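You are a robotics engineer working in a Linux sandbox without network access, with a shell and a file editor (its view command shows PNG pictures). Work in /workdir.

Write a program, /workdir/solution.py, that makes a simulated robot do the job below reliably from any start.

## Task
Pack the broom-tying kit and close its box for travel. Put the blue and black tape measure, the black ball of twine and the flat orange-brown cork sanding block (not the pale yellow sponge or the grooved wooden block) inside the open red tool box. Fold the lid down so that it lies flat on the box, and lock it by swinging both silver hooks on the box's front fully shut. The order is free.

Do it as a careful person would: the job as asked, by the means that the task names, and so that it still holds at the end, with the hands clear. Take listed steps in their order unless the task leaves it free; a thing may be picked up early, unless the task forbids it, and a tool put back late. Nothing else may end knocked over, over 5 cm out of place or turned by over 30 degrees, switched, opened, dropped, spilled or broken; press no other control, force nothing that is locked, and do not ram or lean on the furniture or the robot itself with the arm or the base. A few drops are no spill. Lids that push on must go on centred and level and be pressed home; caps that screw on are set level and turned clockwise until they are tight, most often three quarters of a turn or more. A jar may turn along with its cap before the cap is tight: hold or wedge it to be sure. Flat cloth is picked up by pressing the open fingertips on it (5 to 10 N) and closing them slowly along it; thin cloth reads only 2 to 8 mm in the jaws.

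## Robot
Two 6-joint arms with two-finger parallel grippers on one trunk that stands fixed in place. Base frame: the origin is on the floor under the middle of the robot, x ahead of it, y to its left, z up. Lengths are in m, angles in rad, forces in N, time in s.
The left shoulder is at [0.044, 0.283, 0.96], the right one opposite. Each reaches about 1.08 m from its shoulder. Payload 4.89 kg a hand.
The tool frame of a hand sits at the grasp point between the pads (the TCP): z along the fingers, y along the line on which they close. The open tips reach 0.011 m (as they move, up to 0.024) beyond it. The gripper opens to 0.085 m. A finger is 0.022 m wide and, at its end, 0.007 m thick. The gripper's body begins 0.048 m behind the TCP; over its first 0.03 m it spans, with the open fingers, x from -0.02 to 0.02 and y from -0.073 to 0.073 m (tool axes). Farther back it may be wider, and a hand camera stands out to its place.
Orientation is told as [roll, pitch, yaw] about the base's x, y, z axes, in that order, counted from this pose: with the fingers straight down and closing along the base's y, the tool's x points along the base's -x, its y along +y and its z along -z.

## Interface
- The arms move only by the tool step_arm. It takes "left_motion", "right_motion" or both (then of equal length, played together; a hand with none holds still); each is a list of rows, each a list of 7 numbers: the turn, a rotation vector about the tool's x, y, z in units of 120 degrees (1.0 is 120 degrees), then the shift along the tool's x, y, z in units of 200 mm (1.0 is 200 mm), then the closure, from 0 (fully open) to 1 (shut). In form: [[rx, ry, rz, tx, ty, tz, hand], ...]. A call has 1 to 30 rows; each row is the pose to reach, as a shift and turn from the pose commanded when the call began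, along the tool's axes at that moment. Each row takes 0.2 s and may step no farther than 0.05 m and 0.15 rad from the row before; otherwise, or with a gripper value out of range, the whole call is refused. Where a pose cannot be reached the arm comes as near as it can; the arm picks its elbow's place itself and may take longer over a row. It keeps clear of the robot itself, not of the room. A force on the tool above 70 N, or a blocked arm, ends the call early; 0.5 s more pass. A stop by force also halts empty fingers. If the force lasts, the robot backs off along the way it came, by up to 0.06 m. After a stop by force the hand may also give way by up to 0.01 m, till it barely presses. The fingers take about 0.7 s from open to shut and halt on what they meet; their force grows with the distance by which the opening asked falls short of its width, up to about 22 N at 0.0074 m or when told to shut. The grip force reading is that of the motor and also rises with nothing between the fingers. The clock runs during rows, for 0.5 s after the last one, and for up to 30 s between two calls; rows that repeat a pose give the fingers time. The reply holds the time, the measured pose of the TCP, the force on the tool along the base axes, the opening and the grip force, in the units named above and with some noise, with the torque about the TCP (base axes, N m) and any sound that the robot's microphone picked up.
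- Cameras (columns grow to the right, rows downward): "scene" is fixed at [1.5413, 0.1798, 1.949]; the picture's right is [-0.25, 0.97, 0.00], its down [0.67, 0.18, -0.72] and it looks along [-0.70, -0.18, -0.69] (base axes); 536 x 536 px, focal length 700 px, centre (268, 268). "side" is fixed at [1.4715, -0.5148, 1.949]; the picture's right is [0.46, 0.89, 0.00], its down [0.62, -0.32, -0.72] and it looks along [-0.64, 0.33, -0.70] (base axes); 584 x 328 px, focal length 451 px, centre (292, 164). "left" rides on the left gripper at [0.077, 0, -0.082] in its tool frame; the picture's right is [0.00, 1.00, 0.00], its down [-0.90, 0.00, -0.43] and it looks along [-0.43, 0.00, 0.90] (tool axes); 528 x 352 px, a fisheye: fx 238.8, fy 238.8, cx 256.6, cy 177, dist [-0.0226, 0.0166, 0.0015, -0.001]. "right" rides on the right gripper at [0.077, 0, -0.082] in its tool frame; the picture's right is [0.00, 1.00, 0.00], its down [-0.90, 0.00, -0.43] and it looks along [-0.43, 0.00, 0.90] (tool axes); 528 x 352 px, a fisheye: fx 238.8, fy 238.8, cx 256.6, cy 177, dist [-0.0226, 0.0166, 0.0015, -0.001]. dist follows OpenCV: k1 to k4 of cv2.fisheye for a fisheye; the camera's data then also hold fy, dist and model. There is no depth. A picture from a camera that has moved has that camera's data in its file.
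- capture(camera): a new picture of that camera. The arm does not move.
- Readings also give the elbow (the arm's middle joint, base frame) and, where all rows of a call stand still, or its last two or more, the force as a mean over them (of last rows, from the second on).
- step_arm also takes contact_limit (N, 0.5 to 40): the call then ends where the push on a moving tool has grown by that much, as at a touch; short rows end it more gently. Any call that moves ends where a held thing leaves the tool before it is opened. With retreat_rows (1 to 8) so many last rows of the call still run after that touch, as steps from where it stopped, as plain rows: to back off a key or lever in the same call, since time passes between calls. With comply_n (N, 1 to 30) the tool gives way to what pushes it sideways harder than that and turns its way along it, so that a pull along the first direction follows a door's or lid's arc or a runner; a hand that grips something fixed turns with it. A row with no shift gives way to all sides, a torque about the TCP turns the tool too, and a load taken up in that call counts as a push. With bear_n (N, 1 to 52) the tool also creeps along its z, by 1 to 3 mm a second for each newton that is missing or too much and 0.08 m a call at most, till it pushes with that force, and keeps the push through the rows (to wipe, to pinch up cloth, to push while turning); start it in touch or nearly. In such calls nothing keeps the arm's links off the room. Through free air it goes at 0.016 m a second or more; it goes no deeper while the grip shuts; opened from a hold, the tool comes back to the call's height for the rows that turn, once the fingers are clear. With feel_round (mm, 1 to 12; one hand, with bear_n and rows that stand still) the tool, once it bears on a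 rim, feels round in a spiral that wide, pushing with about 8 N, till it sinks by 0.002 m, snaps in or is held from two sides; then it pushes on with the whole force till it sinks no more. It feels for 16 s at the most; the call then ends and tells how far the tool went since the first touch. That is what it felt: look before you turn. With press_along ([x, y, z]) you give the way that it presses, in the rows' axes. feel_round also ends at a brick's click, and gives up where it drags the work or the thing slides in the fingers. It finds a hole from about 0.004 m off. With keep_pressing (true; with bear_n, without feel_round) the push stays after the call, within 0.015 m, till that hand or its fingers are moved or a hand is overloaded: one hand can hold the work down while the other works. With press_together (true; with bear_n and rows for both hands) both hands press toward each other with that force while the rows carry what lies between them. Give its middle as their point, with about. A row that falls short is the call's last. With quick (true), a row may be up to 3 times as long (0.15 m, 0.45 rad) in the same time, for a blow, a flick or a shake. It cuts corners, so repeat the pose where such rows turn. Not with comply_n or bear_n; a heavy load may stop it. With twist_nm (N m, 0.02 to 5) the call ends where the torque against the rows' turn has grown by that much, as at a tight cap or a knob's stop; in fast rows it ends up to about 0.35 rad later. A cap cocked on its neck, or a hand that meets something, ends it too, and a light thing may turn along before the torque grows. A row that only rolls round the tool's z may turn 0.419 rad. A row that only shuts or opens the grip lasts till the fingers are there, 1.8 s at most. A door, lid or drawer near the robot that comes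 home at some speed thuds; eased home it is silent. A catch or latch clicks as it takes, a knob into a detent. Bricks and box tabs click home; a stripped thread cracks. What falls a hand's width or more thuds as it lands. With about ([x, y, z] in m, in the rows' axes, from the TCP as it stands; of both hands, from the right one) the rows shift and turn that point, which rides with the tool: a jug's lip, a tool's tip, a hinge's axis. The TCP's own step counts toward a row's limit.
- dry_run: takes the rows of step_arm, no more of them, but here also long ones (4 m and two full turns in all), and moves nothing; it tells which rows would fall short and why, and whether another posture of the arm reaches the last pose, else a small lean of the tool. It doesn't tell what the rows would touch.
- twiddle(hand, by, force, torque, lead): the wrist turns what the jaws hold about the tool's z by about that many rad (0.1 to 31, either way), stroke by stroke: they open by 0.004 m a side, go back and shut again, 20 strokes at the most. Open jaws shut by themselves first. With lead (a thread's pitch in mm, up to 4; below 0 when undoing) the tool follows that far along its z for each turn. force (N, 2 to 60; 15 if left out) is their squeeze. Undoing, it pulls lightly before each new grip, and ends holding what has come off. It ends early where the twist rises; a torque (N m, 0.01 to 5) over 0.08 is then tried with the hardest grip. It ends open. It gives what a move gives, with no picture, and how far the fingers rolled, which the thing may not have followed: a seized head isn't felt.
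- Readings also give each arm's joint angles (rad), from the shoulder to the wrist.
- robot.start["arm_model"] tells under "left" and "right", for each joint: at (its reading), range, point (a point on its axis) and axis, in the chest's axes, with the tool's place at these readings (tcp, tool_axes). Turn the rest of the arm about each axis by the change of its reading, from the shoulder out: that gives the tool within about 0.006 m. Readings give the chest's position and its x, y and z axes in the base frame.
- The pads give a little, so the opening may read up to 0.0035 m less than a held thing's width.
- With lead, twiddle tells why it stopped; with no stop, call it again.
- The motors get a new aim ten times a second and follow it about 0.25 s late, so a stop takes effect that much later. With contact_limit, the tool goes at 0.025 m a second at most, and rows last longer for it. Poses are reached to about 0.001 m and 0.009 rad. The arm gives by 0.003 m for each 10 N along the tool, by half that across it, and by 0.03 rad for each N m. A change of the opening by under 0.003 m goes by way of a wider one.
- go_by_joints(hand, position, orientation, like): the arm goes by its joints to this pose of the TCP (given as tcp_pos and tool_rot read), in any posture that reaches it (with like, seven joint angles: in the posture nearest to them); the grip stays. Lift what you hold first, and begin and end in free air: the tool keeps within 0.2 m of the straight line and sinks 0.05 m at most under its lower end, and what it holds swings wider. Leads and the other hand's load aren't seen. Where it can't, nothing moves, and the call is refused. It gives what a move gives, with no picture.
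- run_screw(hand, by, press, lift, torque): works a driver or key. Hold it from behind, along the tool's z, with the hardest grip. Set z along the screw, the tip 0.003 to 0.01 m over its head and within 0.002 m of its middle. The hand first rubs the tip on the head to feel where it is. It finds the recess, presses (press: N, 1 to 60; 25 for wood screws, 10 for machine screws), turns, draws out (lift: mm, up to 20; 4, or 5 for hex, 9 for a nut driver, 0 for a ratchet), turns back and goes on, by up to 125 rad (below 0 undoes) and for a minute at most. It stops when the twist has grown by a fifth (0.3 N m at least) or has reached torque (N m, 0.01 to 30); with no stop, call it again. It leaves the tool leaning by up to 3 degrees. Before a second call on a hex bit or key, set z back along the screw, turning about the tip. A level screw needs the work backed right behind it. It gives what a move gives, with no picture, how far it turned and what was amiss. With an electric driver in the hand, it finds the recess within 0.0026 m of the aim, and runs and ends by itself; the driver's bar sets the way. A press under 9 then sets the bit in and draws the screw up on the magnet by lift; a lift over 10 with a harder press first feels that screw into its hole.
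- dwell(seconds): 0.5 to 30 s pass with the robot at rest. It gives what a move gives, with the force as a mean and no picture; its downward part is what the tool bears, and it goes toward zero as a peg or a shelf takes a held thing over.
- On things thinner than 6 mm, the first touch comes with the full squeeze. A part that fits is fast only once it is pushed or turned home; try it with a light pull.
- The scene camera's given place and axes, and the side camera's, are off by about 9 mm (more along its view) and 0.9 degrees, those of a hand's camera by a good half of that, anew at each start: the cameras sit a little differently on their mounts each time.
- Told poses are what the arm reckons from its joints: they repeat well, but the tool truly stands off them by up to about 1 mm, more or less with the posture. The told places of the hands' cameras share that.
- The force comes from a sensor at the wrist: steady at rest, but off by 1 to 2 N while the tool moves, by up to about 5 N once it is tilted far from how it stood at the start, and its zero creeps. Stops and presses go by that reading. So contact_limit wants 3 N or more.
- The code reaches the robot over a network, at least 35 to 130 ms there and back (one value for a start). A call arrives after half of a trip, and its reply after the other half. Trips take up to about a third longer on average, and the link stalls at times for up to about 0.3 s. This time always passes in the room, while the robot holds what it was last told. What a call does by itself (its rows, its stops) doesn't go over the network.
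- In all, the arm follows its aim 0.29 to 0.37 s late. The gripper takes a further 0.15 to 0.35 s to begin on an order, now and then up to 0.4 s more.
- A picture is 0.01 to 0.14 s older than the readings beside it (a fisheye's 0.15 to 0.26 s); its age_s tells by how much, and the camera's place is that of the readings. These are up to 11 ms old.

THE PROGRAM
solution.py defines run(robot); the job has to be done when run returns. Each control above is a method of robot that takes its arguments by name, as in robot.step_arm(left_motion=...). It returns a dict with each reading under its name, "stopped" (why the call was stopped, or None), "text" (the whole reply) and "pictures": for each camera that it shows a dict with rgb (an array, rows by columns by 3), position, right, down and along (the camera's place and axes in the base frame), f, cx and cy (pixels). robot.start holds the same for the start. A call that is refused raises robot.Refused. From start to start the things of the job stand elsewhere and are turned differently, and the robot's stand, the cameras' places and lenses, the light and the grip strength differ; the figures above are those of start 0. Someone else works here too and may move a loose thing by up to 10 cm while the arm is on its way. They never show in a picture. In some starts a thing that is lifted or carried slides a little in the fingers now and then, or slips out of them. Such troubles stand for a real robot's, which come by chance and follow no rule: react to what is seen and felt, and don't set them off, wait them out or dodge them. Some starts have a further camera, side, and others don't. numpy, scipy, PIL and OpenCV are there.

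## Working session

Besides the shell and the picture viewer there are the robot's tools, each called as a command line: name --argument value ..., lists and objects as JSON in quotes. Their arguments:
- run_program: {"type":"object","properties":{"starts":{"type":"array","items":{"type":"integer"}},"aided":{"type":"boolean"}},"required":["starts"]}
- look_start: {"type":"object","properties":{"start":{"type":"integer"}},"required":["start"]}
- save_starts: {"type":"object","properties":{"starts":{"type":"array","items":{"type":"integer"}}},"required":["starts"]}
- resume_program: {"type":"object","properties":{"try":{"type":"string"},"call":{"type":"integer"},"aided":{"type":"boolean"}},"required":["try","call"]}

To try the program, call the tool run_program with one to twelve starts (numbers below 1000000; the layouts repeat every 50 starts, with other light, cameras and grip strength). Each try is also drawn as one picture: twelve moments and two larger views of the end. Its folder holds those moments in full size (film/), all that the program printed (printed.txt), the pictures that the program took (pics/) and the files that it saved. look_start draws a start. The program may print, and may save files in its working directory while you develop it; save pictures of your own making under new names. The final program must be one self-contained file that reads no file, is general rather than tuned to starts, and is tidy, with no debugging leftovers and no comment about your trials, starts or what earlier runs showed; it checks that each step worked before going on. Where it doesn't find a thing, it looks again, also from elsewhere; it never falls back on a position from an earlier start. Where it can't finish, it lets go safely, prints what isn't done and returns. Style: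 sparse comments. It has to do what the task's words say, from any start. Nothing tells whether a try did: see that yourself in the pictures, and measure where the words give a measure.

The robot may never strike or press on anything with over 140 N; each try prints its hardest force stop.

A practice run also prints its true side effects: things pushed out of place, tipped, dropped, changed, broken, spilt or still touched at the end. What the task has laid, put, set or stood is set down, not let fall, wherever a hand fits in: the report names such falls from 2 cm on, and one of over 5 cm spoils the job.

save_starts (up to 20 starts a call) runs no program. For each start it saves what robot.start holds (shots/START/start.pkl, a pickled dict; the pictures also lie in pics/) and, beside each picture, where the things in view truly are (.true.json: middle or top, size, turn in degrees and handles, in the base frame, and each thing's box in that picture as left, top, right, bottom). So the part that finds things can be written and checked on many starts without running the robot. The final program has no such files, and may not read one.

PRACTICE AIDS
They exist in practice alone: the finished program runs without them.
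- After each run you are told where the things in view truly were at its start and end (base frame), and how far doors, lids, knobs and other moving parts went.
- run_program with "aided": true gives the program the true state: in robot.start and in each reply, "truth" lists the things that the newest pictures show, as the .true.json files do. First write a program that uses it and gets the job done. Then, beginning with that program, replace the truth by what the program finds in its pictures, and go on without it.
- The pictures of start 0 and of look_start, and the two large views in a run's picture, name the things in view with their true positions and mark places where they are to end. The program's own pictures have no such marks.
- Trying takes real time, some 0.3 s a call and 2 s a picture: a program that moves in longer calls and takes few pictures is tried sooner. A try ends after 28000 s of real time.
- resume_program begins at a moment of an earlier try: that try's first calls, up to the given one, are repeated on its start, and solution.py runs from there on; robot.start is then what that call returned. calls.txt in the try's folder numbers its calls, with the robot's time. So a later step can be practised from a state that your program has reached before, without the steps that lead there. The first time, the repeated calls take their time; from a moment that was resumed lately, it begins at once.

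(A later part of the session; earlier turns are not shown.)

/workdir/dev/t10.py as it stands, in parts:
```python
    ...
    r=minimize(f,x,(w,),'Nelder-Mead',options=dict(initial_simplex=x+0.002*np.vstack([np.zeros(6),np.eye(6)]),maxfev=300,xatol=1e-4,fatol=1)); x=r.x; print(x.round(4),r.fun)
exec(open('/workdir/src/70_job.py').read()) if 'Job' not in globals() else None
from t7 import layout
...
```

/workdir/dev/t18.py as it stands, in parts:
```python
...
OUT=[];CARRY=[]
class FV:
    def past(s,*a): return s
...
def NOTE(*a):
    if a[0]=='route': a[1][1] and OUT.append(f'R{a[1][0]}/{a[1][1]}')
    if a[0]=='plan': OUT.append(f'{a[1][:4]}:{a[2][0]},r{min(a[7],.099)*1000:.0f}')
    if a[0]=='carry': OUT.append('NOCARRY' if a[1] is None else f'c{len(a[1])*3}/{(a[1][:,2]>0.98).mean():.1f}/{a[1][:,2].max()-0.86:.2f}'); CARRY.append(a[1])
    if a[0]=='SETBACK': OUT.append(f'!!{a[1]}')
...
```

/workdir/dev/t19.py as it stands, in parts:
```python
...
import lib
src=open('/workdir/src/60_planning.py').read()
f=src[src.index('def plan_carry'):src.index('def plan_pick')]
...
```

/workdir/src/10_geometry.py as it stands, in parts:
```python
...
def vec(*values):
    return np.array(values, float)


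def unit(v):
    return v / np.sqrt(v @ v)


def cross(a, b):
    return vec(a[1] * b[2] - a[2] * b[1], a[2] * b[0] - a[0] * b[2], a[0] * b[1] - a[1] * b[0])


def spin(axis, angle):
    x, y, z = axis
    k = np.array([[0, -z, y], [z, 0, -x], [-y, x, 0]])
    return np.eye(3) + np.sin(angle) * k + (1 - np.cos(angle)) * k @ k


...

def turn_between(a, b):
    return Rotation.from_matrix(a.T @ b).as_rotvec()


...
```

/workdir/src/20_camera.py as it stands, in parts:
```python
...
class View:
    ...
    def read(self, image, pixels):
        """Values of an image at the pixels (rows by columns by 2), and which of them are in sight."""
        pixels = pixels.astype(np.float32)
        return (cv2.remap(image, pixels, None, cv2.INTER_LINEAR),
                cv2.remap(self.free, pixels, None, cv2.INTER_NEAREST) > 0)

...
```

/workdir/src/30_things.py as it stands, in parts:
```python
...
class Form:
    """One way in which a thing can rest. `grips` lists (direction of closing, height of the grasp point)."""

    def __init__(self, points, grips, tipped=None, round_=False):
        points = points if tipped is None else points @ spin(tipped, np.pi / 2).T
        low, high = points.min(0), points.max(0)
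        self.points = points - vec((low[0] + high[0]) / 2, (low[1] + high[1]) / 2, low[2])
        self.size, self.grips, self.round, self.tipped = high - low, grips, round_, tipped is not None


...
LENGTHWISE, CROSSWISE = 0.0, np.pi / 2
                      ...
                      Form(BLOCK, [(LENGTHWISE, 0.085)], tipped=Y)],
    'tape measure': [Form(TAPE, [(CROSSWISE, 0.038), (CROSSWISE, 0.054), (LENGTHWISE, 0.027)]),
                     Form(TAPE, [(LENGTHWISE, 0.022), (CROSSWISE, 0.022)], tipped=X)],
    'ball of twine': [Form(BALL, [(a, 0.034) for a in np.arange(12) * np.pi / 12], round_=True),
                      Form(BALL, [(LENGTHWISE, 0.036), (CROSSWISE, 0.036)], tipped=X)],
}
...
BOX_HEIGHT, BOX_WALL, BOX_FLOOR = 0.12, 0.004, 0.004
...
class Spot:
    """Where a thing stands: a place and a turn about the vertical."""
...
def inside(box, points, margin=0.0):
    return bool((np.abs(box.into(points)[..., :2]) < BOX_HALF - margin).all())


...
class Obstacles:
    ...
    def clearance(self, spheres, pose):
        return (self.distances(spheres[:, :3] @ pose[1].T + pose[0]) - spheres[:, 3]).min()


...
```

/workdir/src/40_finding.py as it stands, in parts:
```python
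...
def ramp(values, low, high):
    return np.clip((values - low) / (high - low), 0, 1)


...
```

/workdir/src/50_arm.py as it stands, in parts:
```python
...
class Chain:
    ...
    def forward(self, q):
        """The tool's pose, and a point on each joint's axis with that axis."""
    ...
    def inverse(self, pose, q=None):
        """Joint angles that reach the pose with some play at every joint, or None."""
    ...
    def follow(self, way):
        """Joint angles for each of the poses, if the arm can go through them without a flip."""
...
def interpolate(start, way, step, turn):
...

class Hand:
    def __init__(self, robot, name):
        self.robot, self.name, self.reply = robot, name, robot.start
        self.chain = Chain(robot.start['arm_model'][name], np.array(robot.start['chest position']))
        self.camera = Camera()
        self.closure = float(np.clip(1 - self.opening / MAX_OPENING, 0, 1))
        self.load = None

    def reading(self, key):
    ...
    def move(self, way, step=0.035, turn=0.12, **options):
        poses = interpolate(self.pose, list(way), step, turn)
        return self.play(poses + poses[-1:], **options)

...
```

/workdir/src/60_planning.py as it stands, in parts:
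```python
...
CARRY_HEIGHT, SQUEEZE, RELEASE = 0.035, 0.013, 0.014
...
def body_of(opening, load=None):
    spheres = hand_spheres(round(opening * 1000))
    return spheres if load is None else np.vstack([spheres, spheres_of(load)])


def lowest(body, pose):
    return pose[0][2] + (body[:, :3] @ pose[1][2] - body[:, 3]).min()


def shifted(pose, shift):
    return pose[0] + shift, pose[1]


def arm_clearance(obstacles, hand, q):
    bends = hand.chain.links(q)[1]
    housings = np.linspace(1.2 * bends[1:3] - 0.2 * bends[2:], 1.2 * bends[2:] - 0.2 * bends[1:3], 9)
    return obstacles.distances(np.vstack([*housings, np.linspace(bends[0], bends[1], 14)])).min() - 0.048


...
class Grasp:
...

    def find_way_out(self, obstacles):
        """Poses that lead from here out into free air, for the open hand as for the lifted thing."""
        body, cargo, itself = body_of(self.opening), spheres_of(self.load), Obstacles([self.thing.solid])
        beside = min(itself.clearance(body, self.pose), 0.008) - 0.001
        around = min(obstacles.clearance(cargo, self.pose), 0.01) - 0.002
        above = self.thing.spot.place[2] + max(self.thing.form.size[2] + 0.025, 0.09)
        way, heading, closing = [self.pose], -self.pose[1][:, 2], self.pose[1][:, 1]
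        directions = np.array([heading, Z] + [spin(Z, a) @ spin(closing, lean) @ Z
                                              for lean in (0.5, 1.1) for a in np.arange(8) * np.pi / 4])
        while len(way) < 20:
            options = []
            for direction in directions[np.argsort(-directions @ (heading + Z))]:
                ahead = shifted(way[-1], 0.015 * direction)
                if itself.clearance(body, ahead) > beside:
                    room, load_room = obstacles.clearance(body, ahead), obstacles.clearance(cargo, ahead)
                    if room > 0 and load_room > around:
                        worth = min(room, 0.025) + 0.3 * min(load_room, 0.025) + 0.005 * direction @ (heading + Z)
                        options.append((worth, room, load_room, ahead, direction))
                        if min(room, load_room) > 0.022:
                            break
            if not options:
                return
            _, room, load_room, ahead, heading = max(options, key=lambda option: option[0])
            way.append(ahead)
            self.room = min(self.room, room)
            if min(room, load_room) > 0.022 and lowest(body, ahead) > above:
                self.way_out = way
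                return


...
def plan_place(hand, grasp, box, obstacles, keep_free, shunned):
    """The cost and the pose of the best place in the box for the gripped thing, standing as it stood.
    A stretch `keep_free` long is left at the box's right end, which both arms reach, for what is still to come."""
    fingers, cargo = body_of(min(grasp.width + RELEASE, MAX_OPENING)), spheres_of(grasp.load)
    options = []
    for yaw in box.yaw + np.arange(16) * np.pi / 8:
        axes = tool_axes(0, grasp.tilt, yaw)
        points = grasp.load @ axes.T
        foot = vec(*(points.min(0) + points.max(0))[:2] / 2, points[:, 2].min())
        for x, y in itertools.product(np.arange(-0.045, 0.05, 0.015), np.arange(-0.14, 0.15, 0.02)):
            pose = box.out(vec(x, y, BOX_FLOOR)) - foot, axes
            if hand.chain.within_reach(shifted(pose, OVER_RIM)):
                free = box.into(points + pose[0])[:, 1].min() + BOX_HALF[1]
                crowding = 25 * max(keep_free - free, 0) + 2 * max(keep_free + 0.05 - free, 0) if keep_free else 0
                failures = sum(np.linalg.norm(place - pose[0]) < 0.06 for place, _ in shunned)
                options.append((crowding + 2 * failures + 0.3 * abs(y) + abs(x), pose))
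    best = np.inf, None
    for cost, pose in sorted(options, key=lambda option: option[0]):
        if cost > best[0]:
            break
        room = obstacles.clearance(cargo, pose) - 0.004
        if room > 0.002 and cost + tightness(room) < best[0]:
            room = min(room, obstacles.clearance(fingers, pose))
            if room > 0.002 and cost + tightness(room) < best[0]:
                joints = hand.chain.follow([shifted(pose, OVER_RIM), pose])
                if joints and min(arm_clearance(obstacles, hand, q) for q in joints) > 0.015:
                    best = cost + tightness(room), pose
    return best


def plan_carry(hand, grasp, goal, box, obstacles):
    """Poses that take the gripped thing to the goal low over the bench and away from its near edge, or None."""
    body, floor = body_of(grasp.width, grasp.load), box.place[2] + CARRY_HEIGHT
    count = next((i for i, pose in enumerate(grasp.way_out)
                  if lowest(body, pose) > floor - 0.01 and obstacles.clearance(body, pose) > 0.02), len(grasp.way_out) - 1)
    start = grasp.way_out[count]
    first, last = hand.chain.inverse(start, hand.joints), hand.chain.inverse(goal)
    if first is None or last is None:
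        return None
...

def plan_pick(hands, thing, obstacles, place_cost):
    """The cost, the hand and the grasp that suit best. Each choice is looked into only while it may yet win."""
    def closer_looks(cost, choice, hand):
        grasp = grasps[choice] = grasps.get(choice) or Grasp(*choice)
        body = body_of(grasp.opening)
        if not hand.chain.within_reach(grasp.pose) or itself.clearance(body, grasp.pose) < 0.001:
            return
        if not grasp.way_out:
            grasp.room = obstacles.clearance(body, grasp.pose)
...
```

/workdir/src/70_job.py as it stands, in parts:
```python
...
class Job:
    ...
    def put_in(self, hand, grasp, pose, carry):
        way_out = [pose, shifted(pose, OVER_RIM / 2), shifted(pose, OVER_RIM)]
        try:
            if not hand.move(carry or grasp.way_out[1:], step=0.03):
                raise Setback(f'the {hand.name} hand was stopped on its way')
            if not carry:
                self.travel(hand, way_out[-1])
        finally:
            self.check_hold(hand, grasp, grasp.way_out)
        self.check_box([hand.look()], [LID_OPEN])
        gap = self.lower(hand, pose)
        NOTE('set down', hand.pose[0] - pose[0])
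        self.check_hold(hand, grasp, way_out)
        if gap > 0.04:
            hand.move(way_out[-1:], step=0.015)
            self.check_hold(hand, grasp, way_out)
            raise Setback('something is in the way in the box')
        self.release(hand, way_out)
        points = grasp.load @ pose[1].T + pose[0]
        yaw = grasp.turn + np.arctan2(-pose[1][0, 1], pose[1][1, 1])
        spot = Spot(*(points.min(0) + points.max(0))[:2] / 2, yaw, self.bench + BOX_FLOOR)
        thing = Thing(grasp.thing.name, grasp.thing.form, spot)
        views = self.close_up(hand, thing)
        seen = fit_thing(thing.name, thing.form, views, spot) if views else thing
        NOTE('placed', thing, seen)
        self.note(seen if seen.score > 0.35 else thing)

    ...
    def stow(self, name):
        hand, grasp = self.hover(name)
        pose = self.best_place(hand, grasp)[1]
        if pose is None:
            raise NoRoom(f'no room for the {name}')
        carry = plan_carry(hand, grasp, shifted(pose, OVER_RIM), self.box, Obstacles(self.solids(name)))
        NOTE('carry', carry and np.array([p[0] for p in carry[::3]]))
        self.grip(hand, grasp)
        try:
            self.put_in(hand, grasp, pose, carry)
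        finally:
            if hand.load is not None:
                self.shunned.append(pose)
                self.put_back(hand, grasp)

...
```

```bash
cd /workdir; python - <<'EOF'
def edit(p,*pairs):
    s=open(p).read()
    for a,b in pairs:
        assert s.count(a)==1,(p,s.count(a),a)
        s=s.replace(a,b)
    open(p,'w').write(s)
edit('src/30_things.py',
 ('''`grips` lists (direction of closing, height of the grasp point)."""

    def __init__(self, points, grips, tipped=None, round_=False):''','''`grips` lists (direction of closing, height of the grasp point);
    `rolls` tells that it can roll along its own x."""

    def __init__(self, points, grips, tipped=None, round_=False, rolls=False):'''),
 ("        self.size, self.grips, self.round, self.tipped = high - low, grips, round_, tipped is not None\n","        self.size, self.grips, self.tipped = high - low, grips, tipped is not None\n        self.round, self.rolls = round_, rolls\n"),
 ("(LENGTHWISE, 0.027)]),","(LENGTHWISE, 0.027)], rolls=True),"),
 ("(CROSSWISE, 0.036)], tipped=X)]","(CROSSWISE, 0.036)], tipped=X, rolls=True)]"))
edit('src/10_geometry.py',("def turn_between(","def yaw_of(axes):\n    return np.arctan2(-axes[0, 1], axes[1, 1])\n\n\ndef turn_between("))
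edit('src/50_arm.py',("class Hand:",'''def paced(way, step, turn):
    """The way in even strides, whatever the spacing of its poses."""
    fine, poses = interpolate(way[0], way[1:], step / 8, turn / 8), [way[0]]
    for pose, ahead in zip(fine, fine[1:]):
        place, axes = poses[-1]
        if np.linalg.norm(ahead[0] - place) > step or np.linalg.norm(turn_between(axes, ahead[1])) > turn:
            poses.append(pose)
    return poses[1:] + way[-1:]


class Hand:'''))
s=open('src/60_planning.py').read()
a=s.index("def plan_carry("); b=s.index("def plan_pick(")
s=s[:a]+'''def low_way(body, start, goal, swing, bow, turning, box, obstacles):
    """A way to the goal over the box's rim that is as low as may be till there. It bends aside by `bow`,
    and turns by `swing` between the two shares `turning` of its length."""
    run = (goal[0] - start[0] + 1e-6) * (1, 1, 0)
    steps = np.arange(int((np.linalg.norm(run) + abs(bow)) / 0.014) + 8)
    first, last = (obstacles.clearance(body, pose) - 0.002 for pose in (start, goal))
    way, height = [start], box.place[2] + CARRY_HEIGHT + start[0][2] - lowest(body, start)
    for step in steps[1:-1]:
        share = step / steps[-1]
        place = start[0] + share * run + bow * np.sin(np.pi * share) * unit(cross(Z, run))
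        pose = (vec(*place[:2], goal[0][2] if inside(box, place) else height),
                spin(Z, swing * ramp(share, *turning)) @ start[1])
        need = min(0.032, first + 0.001 * step, last + 0.001 * (steps[-1] - step))
        while (lack := need - obstacles.clearance(body, pose)) > 0:
            pose = shifted(pose, max(lack, 0.008) * Z)
        way.append(pose)
    way.append(goal)
    heights = (np.array([place[2] for place, _ in way]) - 0.04 * np.abs(steps - steps[:, None])).max(1)
    return [start] + [(vec(*place[:2], z), axes) for (place, axes), z in zip(way, heights)] + [goal]


def plan_carry(hand, grasp, goal, box, obstacles):
    """Poses that take the gripped thing to the goal level, low and well away from the bench's edge, or None."""
    def harm_of_falling(pose):
        near_edge = 1 + 5 * max(box.place[0] - pose[0][0], 0)
        exposed = 0.1 if inside(box, pose[0], 0.03) else near_edge * (1 + 3 * grasp.rolls_off(yaw_of(pose[1])))
        return exposed * (pose[0][2] - grasp.pose[0][2]) ** 2

    body, floor = body_of(grasp.width, grasp.load), box.place[2] + CARRY_HEIGHT
    count = next((i for i, pose in enumerate(grasp.way_out)
                  if lowest(body, pose) > floor - 0.01 and obstacles.clearance(body, pose) > 0.02), len(grasp.way_out) - 1)
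    for lift in grasp.way_out[:count + 1], grasp.way_out:
        start = lift[-1]
        first, last = hand.chain.inverse(start, hand.joints), hand.chain.inverse(goal)
        if first is None or last is None:
            continue
        swing = np.diff(np.unwrap([yaw_of(hand.chain.forward(q)[0][1]) for q in np.linspace(first, last, 9)])).sum()
        ways = [paced(low_way(body, start, goal, swing, bow, turning, box, obstacles), 0.035, 0.135)
                for bow in (0, 0.05, -0.05, 0.11, -0.11) for turning in ((0, 0.15), (0.15, 0.35), (0, 0.7), (0.7, 1))]
        least = min(obstacles.clearance(body, start), obstacles.clearance(body, goal), 0.023) - 0.004
        for way in sorted(ways, key=lambda way: sum(map(harm_of_falling, way))):
            joints = hand.chain.follow([start] + way)
            if (joints and min(arm_clearance(obstacles, hand, q) for q in joints) > 0.015
                    and all(obstacles.clearance(body, pose) > least for pose in interpolate(start, way, 0.012, 0.1))):
                return lift[1:] + way
    return None


'''+s[b:]
open('src/60_planning.py','w').write(s)
edit('src/60_planning.py',
 ('''    def find_way_out(self''','''    def rolls_off(self, yaw):
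        """From 0 to 1: how squarely the thing would roll toward the bench's edge with the tool at that yaw."""
        return self.thing.form.rolls * abs(np.cos(yaw + self.turn))

    def find_way_out(self'''),
 ("options.append((crowding + 2 * failures + 0.3 * abs(y) + abs(x), pose))","options.append((crowding + 2 * failures + 0.8 * grasp.rolls_off(yaw) + 0.3 * abs(y) + abs(x), pose))"))
edit('src/70_job.py',
 ("hand.move(carry or grasp.way_out[1:], step=0.03)","hand.move(carry or grasp.way_out[1:], step=0.04, turn=0.14)"),
 ("""        yaw = grasp.turn + np.arctan2(-pose[1][0, 1], pose[1][1, 1])
        spot = Spot(*(points.min(0) + points.max(0))[:2] / 2, yaw, self.bench + BOX_FLOOR)
""","""        spot = Spot(*(points.min(0) + points.max(0))[:2] / 2, grasp.turn + yaw_of(pose[1]), self.bench + BOX_FLOOR)
"""),
 ("NOTE('carry', carry and np.array([p[0] for p in carry[::3]]))","NOTE('carry', carry and np.array([(*p[0], grasp.rolls_off(yaw_of(p[1])), inside(self.box, p[0], 0.03)) for p in carry]))"))
edit('dev/t18.py',("""f'c{len(a[1])*3}/{(a[1][:,2]>0.98).mean():.1f}/{a[1][:,2].max()-0.86:.2f}'""","""cs(a[1])"""),
 ("class FV:","""def cs(c):
    hi=c[(c[:,2]>0.965)&(c[:,4]<0.5)]
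    return f'c{len(c)}/hi{len(hi)}'+(f'/x{hi[:,0].min():.2f}/r{hi[:,3].mean():.1f}/z{c[:,2].max()-0.86:.2f}' if len(hi) else '')
class FV:"""))
EOF
cd dev; export OMP_NUM_THREADS=1 OPENBLAS_NUM_THREADS=1; (timeout 570 python t18.py $(seq 0 2 39) > a.txt & timeout 570 python t18.py $(seq 1 2 39) > b.txt; wait); cat a.txt b.txt | sort -n | cut -c1-170
```

```text
0 sand:r,r15 R0.02/0.12 c31/hi12/x0.77/r0.0/z0.18 tape:r,r52 c39/hi6/x0.75/r0.0/z0.20 ball:r,r63 c20/hi5/x0.71/r0.0/z0.19 17
1 sand:l,r29 c33/hi6/x0.55/r0.0/z0.19 tape:r,r72 c46/hi5/x0.74/r0.0/z0.19 ball:r,r65 c16/hi5/x0.76/r0.0/z0.19 12
2 sand:r,r35 c26/hi6/x0.51/r0.0/z0.19 tape:r,r50 c22/hi5/x0.72/r0.0/z0.20 ball:r,r99 c27/hi5/x0.70/r0.0/z0.19 17
3 tape:r,r20 c19/hi5/x0.67/r0.0/z0.19 sand:r,r38 c14/hi6/x0.58/r0.0/z0.19 ball:r,r99 c38/hi5/x0.67/r0.0/z0.19 20
4 tape:r,r31 c25/hi7/x0.64/r0.0/z0.22 sand:r,r95 c26/hi6/x0.70/r0.0/z0.22 ball:r,r49 c26/hi5/x0.73/r0.0/z0.19 10
5 sand:r,r9 c26/hi5/x0.74/r0.0/z0.18 tape:r,r26 c14/hi5/x0.74/r0.0/z0.20 ball:r,r68 c25/hi5/x0.74/r0.0/z0.19 15
6 sand:r,r41 c17/hi6/x0.46/r0.0/z0.19 tape:r,r42 c25/hi5/x0.64/r0.0/z0.19 ball:r,r49 c16/hi5/x0.67/r0.0/z0.19 24
7 sand:r,r34 c17/hi5/x0.63/r0.0/z0.18 tape:r,r39 c24/hi5/x0.64/r0.0/z0.19 ball:r,r99 c31/hi5/x0.64/r0.0/z0.19 15
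8 sand:r,r24 c26/hi6/x0.60/r0.0/z0.19 tape:r,r22 c34/hi5/x0.71/r0.0/z0.20 ball:r,r99 c20/hi6/x0.69/r0.0/z0.19 22
9 tape:r,r32 c28/hi8/x0.46/r0.2/z0.21 sand:r,r32 c26/hi5/x0.60/r0.0/z0.18 ball:r,r68 c23/hi4/x0.61/r0.0/z0.19 11
10 tape:r,r22 R0.02/0.12 c22/hi5/x0.60/r0.0/z0.20 sand:r,r30 c46/hi6/x0.46/r0.0/z0.19 ball:r,r99 c17/hi5/x0.64/r0.0/z0.19 12
11 tape:r,r31 c31/hi8/x0.63/r0.2/z0.20 sand:r,r99 c29/hi5/x0.61/r0.0/z0.18 ball:r,r99 c31/hi5/x0.61/r0.0/z0.19 14
12 sand:r,r13 c23/hi5/x0.60/r0.0/z0.19 tape:r,r39 c40/hi5/x0.53/r0.0/z0.20 ball:r,r96 c25/hi5/x0.70/r0.0/z0.19 15
13 tape:r,r56 c23/hi6/x0.52/r0.0/z0.21 sand:r,r29 c30/hi5/x0.66/r0.0/z0.18 ball:r,r99 c26/hi5/x0.69/r0.0/z0.19 10
14 sand:l,r25 c18/hi6/x0.58/r0.0/z0.19 ball:r,r32 c42/hi20/x0.71/r0.0/z0.19 tape:l,r20 c14/hi5/x0.76/r0.0/z0.20 13
15 tape:r,r23 c19/hi10/x0.57/r0.2/z0.20 sand:r,r65 c30/hi6/x0.65/r0.0/z0.18 ball:r,r99 c31/hi5/x0.63/r0.0/z0.19 15
16 sand:r,r64 c25/hi6/x0.58/r0.0/z0.18 tape:r,r24 c18/hi5/x0.60/r0.0/z0.20 ball:r,r86 c46/hi8/x0.58/r0.0/z0.19 20
17 sand:r,r92 c22/hi6/x0.67/r0.0/z0.22 tape:r,r34 c30/hi5/x0.53/r0.0/z0.20 ball:r,r99 c19/hi5/x0.67/r0.0/z0.19 19
18 tape:r,r50 c21/hi5/x0.68/r0.0/z0.19 sand:r,r69 c23/hi6/x0.55/r0.0/z0.18 ball:r,r99 c38/hi5/x0.65/r0.0/z0.19 14
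19 tape:l,r8 c24/hi10/x0.67/r0.3/z0.19 sand:r,r25 c15/hi5/x0.46/r0.0/z0.19 ball:r,r27 c34/hi7/x0.60/r0.0/z0.19 14
20 sand:r,r50 c29/hi7/x0.54/r0.0/z0.19 tape:r,r99 c36/hi5/x0.73/r0.0/z0.19 ball:r,r99 c19/hi6/x0.75/r0.0/z0.19 18
21 sand:l,r3 c20/hi5/x0.51/r0.0/z0.19 tape:r,r26 c26/hi6/x0.65/r0.0/z0.22 ball:r,r99 c25/hi5/x0.69/r0.0/z0.19 11
22 sand:l,r25 c32/hi5/x0.50/r0.0/z0.19 tape:r,r80 c47/hi6/x0.65/r0.0/z0.20 ball:r,r25 c22/hi5/x0.63/r0.0/z0.19 13
23 tape:r,r9 c20/hi10/x0.67/r0.7/z0.19 sand:r,r14 c34/hi9/x0.56/r0.0/z0.19 ball:r,r25 c17/hi4/x0.72/r0.0/z0.19 9
24 ball:r,r19 c16/hi4/x0.66/r0.0/z0.19 sand:r,r12 c21/hi5/x0.54/r0.0/z0.19 tape:r,r21 c24/hi5/x0.47/r0.3/z0.19 12
25 sand:l,r35 c48/hi5/x0.66/r0.0/z0.19 ball:r,r13 c37/hi7/x0.74/r0.0/z0.19 tape:r,r22 c19/hi5/x0.76/r0.0/z0.19 9
26 tape:r,r22 c34/hi10/x0.56/r0.0/z0.20 sand:r,r45 c45/hi6/x0.47/r0.0/z0.19 ball:r,r99 c18/hi5/x0.62/r0.0/z0.19 10
27 tape:l,r17 c37/hi8/x0.72/r0.6/z0.20 sand:r,r86 c38/hi6/x0.73/r0.0/z0.18 ball:r,r87 c21/hi5/x0.71/r0.0/z0.19 16
28 tape:l,r23 c41/hi5/x0.67/r0.1/z0.20 sand:r,r36 c19/hi9/x0.57/r0.0/z0.25 ball:r,r99 c26/hi6/x0.66/r0.0/z0.19 11
29 sand:l,r93 c28/hi5/x0.55/r0.0/z0.19 ball:r,r22 c31/hi7/x0.67/r0.0/z0.19 tape:r,r30 c12/hi6/x0.64/r0.7/z0.20 R0.02/0.12 28
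30 tape:r,r20 R0.02/0.12 c42/hi10/x0.56/r0.0/z0.20 sand:r,r18 c17/hi6/x0.44/r0.0/z0.19 ball:r,r99 c28/hi5/x0.66/r0.0/z0.19 12
31 sand:r,r8 c22/hi10/x0.69/r0.0/z0.18 tape:r,r99 c28/hi5/x0.68/r0.0/z0.19 ball:r,r99 c21/hi6/x0.69/r0.0/z0.19 17
32 tape:r,r6 c48/hi23/x0.66/r0.6/z0.20 sand:r,r53 c23/hi8/x0.56/r0.0/z0.18 ball:r,r99 c19/hi5/x0.62/r0.0/z0.19 16
33 sand:r,r25 c30/hi6/x0.45/r0.0/z0.19 tape:r,r81 c30/hi5/x0.62/r0.0/z0.20 ball:r,r40 c29/hi6/x0.55/r0.0/z0.19 9
34 sand:r,r14 c15/hi6/x0.55/r0.0/z0.19 tape:r,r39 c30/hi5/x0.75/r0.0/z0.20 ball:r,r89 c26/hi5/x0.74/r0.0/z0.19 9
35 tape:l,r12 c29/hi4/x0.67/r1.0/z0.20 sand:r,r34 c20/hi6/x0.46/r0.0/z0.19 ball:r,r49 c30/hi5/x0.67/r0.0/z0.19 17
36 ball:r,r36 c29/hi10/x0.59/r0.0/z0.19 tape:r,r57 c37/hi5/x0.70/r0.1/z0.20 tape:r,r30 c6/hi0 !!no room for the sanding block tape:r,r30 c6/hi0 !!no room for the sanding 
37 tape:l,r10 c32/hi8/x0.72/r1.0/z0.19 sand:r,r24 c28/hi9/x0.51/r0.0/z0.19 ball:r,r99 c34/hi5/x0.70/r0.0/z0.19 11
38 tape:l,r20 c35/hi6/x0.55/r0.0/z0.21 sand:r,r99 c21/hi6/x0.69/r0.0/z0.18 ball:r,r99 c23/hi7/x0.74/r0.0/z0.19 14
39 sand:r,r55 c23/hi6/x0.56/r0.0/z0.19 tape:r,r61 c21/hi5/x0.76/r0.0/z0.19 ball:r,r90 c22/hi5/x0.75/r0.0/z0.19 18
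```

```bash
cd /workdir; ls; ls src dev; wc -l src/*; cat dev/mk.sh; cat src/00_head.py src/10_geometry.py
```

```text
dev
pics
runs
shots
solution.py
src
start0
view
dev:
70_job_old.py
a.txt
b.txt
base.py
cal
cal004.pkl
drop.py
drops.py
e1.py
exp.py
force.py
kin.py
lay.py
lib.py
mk.sh
mont.py
solution_011.py
summ.py
t1.py
t10.py
t11.py
t12.py
t13.py
t14.py
t15.py
t16.py
t17.py
t18.py
t19.py
t2.py
t20.py
t21.py
t21.txt
t22.py
t3.py
t4.py
t5.py
t6.py
t7.py
t8.py
t9.py
t_cal.py
tr.sh

src:
00_head.py
10_geometry.py
20_camera.py
25_calib.py
30_things.py
40_finding.py
50_arm.py
60_planning.py
70_job.py
   36 src/00_head.py
   64 src/10_geometry.py
  109 src/20_camera.py
   82 src/25_calib.py
  132 src/30_things.py
  233 src/40_finding.py
  139 src/50_arm.py
  286 src/60_planning.py
  499 src/70_job.py
 1580 total
#!/bin/bash
cd /workdir; for f in src/[0-8]*.py $1; do cat $f; echo; echo; done > solution.py
import copy
import functools
import heapq
import itertools

import cv2
import numpy as np
from scipy.optimize import least_squares, minimize
from scipy.spatial import ConvexHull
from scipy.spatial.transform import Rotation

MAX_OPENING = 0.085
WRIST_BEHIND = 0.242
CAMERA_PLACE = np.array([0.077, 0.0, -0.082])
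CAMERA_AXES = np.array([[0, 1, 0], [-0.903, 0, -0.43], [-0.43, 0, 0.903]]).T
FISHEYE_FIELD = 1.04
WORK_AREA = ((0.35, -0.8), (0.98, 0.8))
DBG=[]
ROUTE=[]
LOG=open('trace.txt','w') if __name__!='lib' else None
def FMT(a):
    if isinstance(a,Thing): return f'{a.name[:4]}/f{FORMS[a.name].index(a.form)} {FMT(a.spot)} s={a.score:.2f}'
    if isinstance(a,Spot): return f'({a.place[0]:.4f},{a.place[1]:.4f},{np.degrees(a.yaw):.1f})'
    if isinstance(a,np.ndarray): return str(a.round(4).tolist())
    if isinstance(a,(float,np.floating)): return f'{a:.4g}'
    return str(a)
def NOTE(*a):
    if LOG: LOG.write('# '+' '.join(map(FMT,a))+'\n'); LOG.flush()
def TRACE(hand, options):
    r = hand.reply
    extra = [l for l in r['text'].split('\n') if not l.startswith(('left_', 'right_', 'chest', 'clock')) and 'joints allow' not in l]
    print('   ', r['clock'], hand.name[0], r[hand.name + '_tcp_pos'], r[hand.name + '_tool_rot'], 'F', r[hand.name + '_ft_force'], 'w', r[hand.name + '_grip_width'], r[hand.name + '_grasp_force'], options or '', r['stopped'] or '', ' | '.join(extra), file=LOG, flush=True)
LOOKS=[]
def SAVE(hand):
    import pickle
    LOOKS.append((hand.name,hand.opening,hand.load,hand.camera.mount,hand.camera.neutral)); pickle.dump(LOOKS,open('looks.pkl','wb')); NOTE('look',len(LOOKS)-1,hand.name)
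# ---------------------------------------------------------------- geometry

TOOL_DOWN = np.diag([-1.0, 1.0, -1.0])
X, Y, Z = np.eye(3)


def vec(*values):
    return np.array(values, float)


def unit(v):
    return v / np.sqrt(v @ v)


def cross(a, b):
    return vec(a[1] * b[2] - a[2] * b[1], a[2] * b[0] - a[0] * b[2], a[0] * b[1] - a[1] * b[0])


def spin(axis, angle):
    x, y, z = axis
    k = np.array([[0, -z, y], [z, 0, -x], [-y, x, 0]])
    return np.eye(3) + np.sin(angle) * k + (1 - np.cos(angle)) * k @ k


def tool_axes(roll=0.0, pitch=0.0, yaw=0.0):
    return spin(Z, yaw) @ spin(Y, pitch) @ spin(X, roll) @ TOOL_DOWN


def yaw_of(axes):
    return np.arctan2(-axes[0, 1], axes[1, 1])


def turn_between(a, b):
    return Rotation.from_matrix(a.T @ b).as_rotvec()


def wrap(angle, period=2 * np.pi):
    return (angle + period / 2) % period - period / 2


def corners(low, high):
    return np.array(list(itertools.product(*zip(low, high))), float)


def finger_shift(opening):
    """How far the pads stand forward of where they stand when fully open."""
    side = 0.037 - (MAX_OPENING - opening) / 2
    return np.sqrt(0.0575 ** 2 - side ** 2) - 0.044


def gripper_parts(opening):
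    """Convex pieces of the gripper, as corner points in the tool frame."""
    h, s = opening / 2, finger_shift(opening)
    parts = [corners((-0.022, -0.04, -0.09), (0.022, 0.04, -0.048))]
    for side in (1, -1):
        pad = corners((-0.011, h, s - 0.027), (0.011, h + 0.008, s + 0.011))
        back = corners((-0.0075, h + 0.007, s - 0.027), (0.0075, h + 0.014, s + 0.001))
        knuckle = corners((-0.0135, h + 0.003, s - 0.046), (0.0135, h + 0.031, s - 0.028))
        inner = np.vstack([corners((-0.0195, h + 0.002, s - 0.039), (0.0195, h + 0.013, s - 0.028)),
                           corners((-0.0195, 0.007, -0.082), (0.0195, 0.019, -0.071))])
        outer = np.vstack([corners((-0.0135, h + 0.02, s - 0.046), (0.0135, h + 0.031, s - 0.035)),
                           corners((-0.0135, 0.05, -0.093), (0.0135, 0.061 + 0.19 * h, -0.075))])
        parts += [p * (1, side, 1) for p in (pad, back, knuckle, inner, outer)]
    return parts
```

```bash
cd /workdir; cat src/60_planning.py
```

```text
# ---------------------------------------------------------------- planning

OVER_RIM = (BOX_HEIGHT + 0.03) * Z
CARRY_HEIGHT, SQUEEZE, RELEASE = 0.035, 0.013, 0.014
TILTS = np.radians([0, 7, -7, 14, -14, 21, -21, 30, -30, 42, -42])


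def spheres_of(points):
    """Spheres (x, y, z, radius) of no size all over the surface that the points span."""
    ends = points[ConvexHull(points).simplices]
    every = np.vstack([points, np.linspace(ends, np.roll(ends, 1, axis=1), 9).reshape(-1, 3)])
    first = np.unique(np.round(every / 0.014), axis=0, return_index=True)[1]
    kept = every[np.union1d(first, np.arange(len(points)))]
    return np.c_[kept, np.zeros(len(kept))]


@functools.lru_cache(None)
def hand_spheres(millimetres):
    """The hand at that opening, in the tool frame."""
    camera = corners((0.064, -0.016, -0.114), (0.097, 0.016, -0.078))
    bracket = corners((0.03, -0.016, -0.122), (0.085, 0.016, -0.103))
    socket = corners((-0.052, -0.016, -0.118), (-0.03, 0.016, -0.08))
    base = rod(0.082, 0.11, 0.041) @ spin(Y, np.pi / 2).T
    wrist = [(0, 0, -z, 0.042) for z in np.arange(0.12, WRIST_BEHIND, 0.02)]
    parts = gripper_parts(millimetres / 1000) + [camera, bracket, socket, base]
    return np.vstack([spheres_of(part) for part in parts] + [wrist])


def body_of(opening, load=None):
    spheres = hand_spheres(round(opening * 1000))
    return spheres if load is None else np.vstack([spheres, spheres_of(load)])


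def lowest(body, pose):
    return pose[0][2] + (body[:, :3] @ pose[1][2] - body[:, 3]).min()


def shifted(pose, shift):
    return pose[0] + shift, pose[1]


def arm_clearance(obstacles, hand, q):
    bends = hand.chain.links(q)[1]
    housings = np.linspace(1.2 * bends[1:3] - 0.2 * bends[2:], 1.2 * bends[2:] - 0.2 * bends[1:3], 9)
    return obstacles.distances(np.vstack([*housings, np.linspace(bends[0], bends[1], 14)])).min() - 0.048


def arm_solids(hand):
    (place, axes), bends = hand.chain.links(hand.joints)
    return [Solid(bends[i:i + 2], radius=0.09) for i in range(3)] + [Solid(np.array([bends[3], place]), axes, 0.1)]


def joint_steps(stops):
    steps = []
    for a, b in zip(stops, stops[1:]):
        count = np.ceil((np.abs(b - a) / (0.04, 0.04, 0.04, 0.06, 0.06, 0.11)).max())
        steps += list(np.linspace(a, b, int(count) + 1)[1:])
    return steps


def find_route(hand, goal, body, obstacles, floor):
    """Poses that take the hand to the joint angles `goal`. It rises on the way no more than it must,
    and tries detours at random where that isn't enough."""
    def room(q):
        pose = hand.chain.forward(q)[0]
        return min(obstacles.clearance(body, pose), lowest(body, pose) - floor, arm_clearance(obstacles, hand, q))

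    def free(steps, margin):
        first, last = (min(end, margin) - 0.004 for end in ends)
        return all(room(steps[i]) > min(margin, first + 0.002 * i, last + 0.002 * (len(steps) - 1 - i))
                   for i in sorted(range(len(steps)), key=lambda i: min(i, len(steps) - 1 - i)))

    start, chance = hand.joints, np.random.default_rng(0)
    ends = room(start), room(goal)
    for margin, scatter, rounds in ((0.035, 0, 1), (0.02, 0, 1), (0.02, 0.12, 8), (0.012, 0, 1), (0.012, 0.2, 8)):
        for shares in rounds * sorted(itertools.product((0, 0.15, 0.35, 0.6, 1), repeat=2), key=sum):
            vias = [np.clip(hand.chain.raised(q, share) + chance.normal(0, scatter, 6), hand.chain.low, hand.chain.high)
                    for q, share in zip((start, goal), shares)]
            steps = joint_steps([start, *vias, goal])
            if free(steps, margin):
                ROUTE[:] = [margin, scatter, shares]
                return [hand.chain.forward(q)[0] for q in steps]
    return None


def tightness(room):
    return 0.02 / (np.clip(room, -0.002, 0.025) + 0.004) - 0.02 / 0.029


class Grasp:
    """A way to grip a thing. The jaws turn the thing by `skew` as they shut."""

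    def __init__(self, thing, direction, height, side, tilt, slide, skew, spare):
        form, yaw = thing.form, thing.spot.yaw + direction + skew + side * np.pi / 2
        self.thing, self.tilt, self.turn = thing, tilt, -direction - side * np.pi / 2
        self.width = np.ptp(form.points @ spin(Z, direction)[:, 0])
        self.opening = min(self.width / np.cos(skew) + 0.035 * abs(np.tan(skew)) + spare, MAX_OPENING)
        place = thing.spot.place + spin(Z, yaw - skew) @ vec(slide, 0, height)
        pose = place, tool_axes(0, tilt, yaw)
        self.pose = shifted(pose, Z * max(0, thing.spot.place[2] + 0.005 - lowest(body_of(self.width), pose)))
        self.load = (thing.points - self.pose[0]) @ spin(Z, skew).T @ self.pose[1]
        self.way_out, self.room = None, 0.0

    def rolls_off(self, yaw):
        """From 0 to 1: how squarely the thing would roll toward the bench's edge with the tool at that yaw."""
        return self.thing.form.rolls * abs(np.cos(yaw + self.turn))

    def find_way_out(self, obstacles):
        """Poses that lead from here out into free air, for the open hand as for the lifted thing."""
        body, cargo, itself = body_of(self.opening), spheres_of(self.load), Obstacles([self.thing.solid])
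        beside = min(itself.clearance(body, self.pose), 0.008) - 0.001
        around = min(obstacles.clearance(cargo, self.pose), 0.01) - 0.002
        above = self.thing.spot.place[2] + max(self.thing.form.size[2] + 0.025, 0.09)
        way, heading, closing = [self.pose], -self.pose[1][:, 2], self.pose[1][:, 1]
        directions = np.array([heading, Z] + [spin(Z, a) @ spin(closing, lean) @ Z
                                              for lean in (0.5, 1.1) for a in np.arange(8) * np.pi / 4])
        while len(way) < 20:
            options = []
            for direction in directions[np.argsort(-directions @ (heading + Z))]:
                ahead = shifted(way[-1], 0.015 * direction)
                if itself.clearance(body, ahead) > beside:
                    room, load_room = obstacles.clearance(body, ahead), obstacles.clearance(cargo, ahead)
                    if room > 0 and load_room > around:
                        worth = min(room, 0.025) + 0.3 * min(load_room, 0.025) + 0.005 * direction @ (heading + Z)
                        options.append((worth, room, load_room, ahead, direction))
                        if min(room, load_room) > 0.022:
                            break
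            if not options:
                return
            _, room, load_room, ahead, heading = max(options, key=lambda option: option[0])
            way.append(ahead)
            self.room = min(self.room, room)
            if min(room, load_room) > 0.022 and lowest(body, ahead) > above:
                self.way_out = way
                return


def grasp_choices(thing):
    """Yields (awkwardness, arguments of Grasp)."""
    form = thing.form
    for rank, (direction, height) in enumerate(form.grips):
        reach = 0 if form.round else 0.3 * (np.ptp(form.points @ spin(Z, direction)[:, 1]) - 0.03)
        width = np.ptp(form.points @ spin(Z, direction)[:, 0])
        skews = [0] + [a for a in (0.22, -0.22, 0.45, -0.45) if width < 0.075 - 0.05 * abs(a) and not form.round]
        spares = [0.024] + [0.012] * int(width < 0.068)
        for side, tilt, slide, skew, spare in itertools.product((-1, 1), TILTS, {0, reach, -reach}, skews, spares):
            cost = 1.5 * tilt ** 2 + 20 * abs(slide) + 3 * abs(skew) + 0.5 * (spare < 0.02)
            yield cost + 0.3 * rank * (not form.round), (thing, direction, height, side, tilt, slide, skew, spare)


def plan_place(hand, grasp, box, obstacles, keep_free, shunned):
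    """The cost and the pose of the best place in the box for the gripped thing, standing as it stood.
    A stretch `keep_free` long is left at the box's right end, which both arms reach, for what is still to come."""
    fingers, cargo = body_of(min(grasp.width + RELEASE, MAX_OPENING)), spheres_of(grasp.load)
    options = []
    for yaw in box.yaw + np.arange(16) * np.pi / 8:
        axes = tool_axes(0, grasp.tilt, yaw)
        points = grasp.load @ axes.T
        foot = vec(*(points.min(0) + points.max(0))[:2] / 2, points[:, 2].min())
        for x, y in itertools.product(np.arange(-0.045, 0.05, 0.015), np.arange(-0.14, 0.15, 0.02)):
            pose = box.out(vec(x, y, BOX_FLOOR)) - foot, axes
            if hand.chain.within_reach(shifted(pose, OVER_RIM)):
                free = box.into(points + pose[0])[:, 1].min() + BOX_HALF[1]
                crowding = 25 * max(keep_free - free, 0) + 2 * max(keep_free + 0.05 - free, 0) if keep_free else 0
                failures = sum(np.linalg.norm(place - pose[0]) < 0.06 for place, _ in shunned)
                options.append((crowding + 2 * failures + 0.8 * grasp.rolls_off(yaw) + 0.3 * abs(y) + abs(x), pose))
    best = np.inf, None
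    for cost, pose in sorted(options, key=lambda option: option[0]):
        if cost > best[0]:
            break
        room = obstacles.clearance(cargo, pose) - 0.004
        if room > 0.002 and cost + tightness(room) < best[0]:
            room = min(room, obstacles.clearance(fingers, pose))
            if room > 0.002 and cost + tightness(room) < best[0]:
                joints = hand.chain.follow([shifted(pose, OVER_RIM), pose])
                if joints and min(arm_clearance(obstacles, hand, q) for q in joints) > 0.015:
                    best = cost + tightness(room), pose
    return best


def low_way(body, start, goal, swing, bow, turning, box, obstacles):
    """A way to the goal over the box's rim that is as low as may be till there. It bends aside by `bow`,
    and turns by `swing` between the two shares `turning` of its length."""
    run = (goal[0] - start[0] + 1e-6) * (1, 1, 0)
    steps = np.arange(int((np.linalg.norm(run) + abs(bow)) / 0.014) + 8)
    first, last = (obstacles.clearance(body, pose) - 0.002 for pose in (start, goal))
    way, height = [start], box.place[2] + CARRY_HEIGHT + start[0][2] - lowest(body, start)
    for step in steps[1:-1]:
        share = step / steps[-1]
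        place = start[0] + share * run + bow * np.sin(np.pi * share) * unit(cross(Z, run))
        pose = (vec(*place[:2], goal[0][2] if inside(box, place) else height),
                spin(Z, swing * ramp(share, *turning)) @ start[1])
        need = min(0.032, first + 0.001 * step, last + 0.001 * (steps[-1] - step))
        while (lack := need - obstacles.clearance(body, pose)) > 0:
            pose = shifted(pose, max(lack, 0.008) * Z)
        way.append(pose)
    way.append(goal)
    heights = (np.array([place[2] for place, _ in way]) - 0.04 * np.abs(steps - steps[:, None])).max(1)
    return [start] + [(vec(*place[:2], z), axes) for (place, axes), z in zip(way, heights)] + [goal]


def plan_carry(hand, grasp, goal, box, obstacles):
    """Poses that take the gripped thing to the goal level, low and well away from the bench's edge, or None."""
    def harm_of_falling(pose):
        near_edge = 1 + 5 * max(box.place[0] - pose[0][0], 0)
        exposed = 0.1 if inside(box, pose[0], 0.03) else near_edge * (1 + 3 * grasp.rolls_off(yaw_of(pose[1])))
        return exposed * (pose[0][2] - grasp.pose[0][2]) ** 2

    body, floor = body_of(grasp.width, grasp.load), box.place[2] + CARRY_HEIGHT
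    count = next((i for i, pose in enumerate(grasp.way_out)
                  if lowest(body, pose) > floor - 0.01 and obstacles.clearance(body, pose) > 0.02), len(grasp.way_out) - 1)
    for lift in grasp.way_out[:count + 1], grasp.way_out:
        start = lift[-1]
        first, last = hand.chain.inverse(start, hand.joints), hand.chain.inverse(goal)
        if first is None or last is None:
            continue
        swing = np.diff(np.unwrap([yaw_of(hand.chain.forward(q)[0][1]) for q in np.linspace(first, last, 9)])).sum()
        ways = [paced(low_way(body, start, goal, swing, bow, turning, box, obstacles), 0.035, 0.135)
                for bow in (0, 0.05, -0.05, 0.11, -0.11) for turning in ((0, 0.15), (0.15, 0.35), (0, 0.7), (0.7, 1))]
        least = min(obstacles.clearance(body, start), obstacles.clearance(body, goal), 0.023) - 0.004
        for way in sorted(ways, key=lambda way: sum(map(harm_of_falling, way))):
            joints = hand.chain.follow([start] + way)
            if (joints and min(arm_clearance(obstacles, hand, q) for q in joints) > 0.015
                    and all(obstacles.clearance(body, pose) > least for pose in interpolate(start, way, 0.012, 0.1))):
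                return lift[1:] + way
    return None


def plan_pick(hands, thing, obstacles, place_cost):
    """The cost, the hand and the grasp that suit best. Each choice is looked into only while it may yet win."""
    def closer_looks(cost, choice, hand):
        grasp = grasps[choice] = grasps.get(choice) or Grasp(*choice)
        body = body_of(grasp.opening)
        if not hand.chain.within_reach(grasp.pose) or itself.clearance(body, grasp.pose) < 0.001:
            return
        if not grasp.way_out:
            grasp.room = obstacles.clearance(body, grasp.pose)
        if grasp.room < 0:
            return
        yield cost + tightness(grasp.room), None
        q = hand.chain.inverse(grasp.pose)
        if q is None or arm_clearance(obstacles, hand, q) < 0:
            return
        cost += 0.06 * abs(q[5] - hand.joints[5]) + 0.4 * (hand is not hands[0])
        yield cost + tightness(min(grasp.room, arm_clearance(obstacles, hand, q))), None
        if not grasp.way_out:
            grasp.find_way_out(obstacles)
        joints = grasp.way_out and hand.chain.follow(grasp.way_out[::-2])
        room = min(grasp.room, *(arm_clearance(obstacles, hand, q) for q in [q] + joints)) if joints else -1
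        if room > 0:
            cost += tightness(room)
            yield cost, None
            yield cost + place_cost(hand, grasp), (hand, grasp)

    itself, grasps, order = Obstacles([thing.solid]), {}, itertools.count()
    queue = sorted((cost, next(order), None, closer_looks(cost, choice, hand))
                   for cost, choice in grasp_choices(thing) for hand in hands)
    while queue and queue[0][0] < np.inf:
        cost, _, result, looks = heapq.heappop(queue)
        if result:
            return (cost, *result)
        for cost, result in itertools.islice(looks, 1):
            heapq.heappush(queue, (cost, next(order), result, looks))
    return np.inf, None, None


def drag_choices(thing, obstacles):
    """Yields ways (above, on top, drawn aside, above) for the shut fingers, those that gain most room first."""
    fingers, cargo = body_of(0), spheres_of(thing.points)

    def room(shift):
        return obstacles.clearance(cargo, (shift, np.eye(3)))

    def nears_edge(shift):
        return thing.centre[0] + shift[0] < min(thing.centre[0] - 0.005, WORK_AREA[0][0] + 0.1)

    headings = np.arange(16) * np.pi / 8
    for shift in sorted((spin(Z, heading) @ X * 0.045 for heading in headings), key=room, reverse=True):
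        if room(shift) < room(0 * shift) + 0.01 or room(shift / 3) < room(0 * shift) or nears_edge(shift):
            continue
        for tilt, yaw in itertools.product((0, 0.25, -0.25, 0.5, -0.5), wrap(headings[::2])):
            axes = tool_axes(0, tilt, yaw)
            top = thing.spot.place + thing.form.size[2] * Z - 0.024 * axes[:, 2], axes
            way = [shifted(top, step) for step in (-0.1 * axes[:, 2], 0 * shift, shift, shift - 0.1 * axes[:, 2])]
            if all(obstacles.clearance(fingers, pose) > 0.006 for pose in interpolate(way[0], way, 0.015, 1)):
                yield way
```

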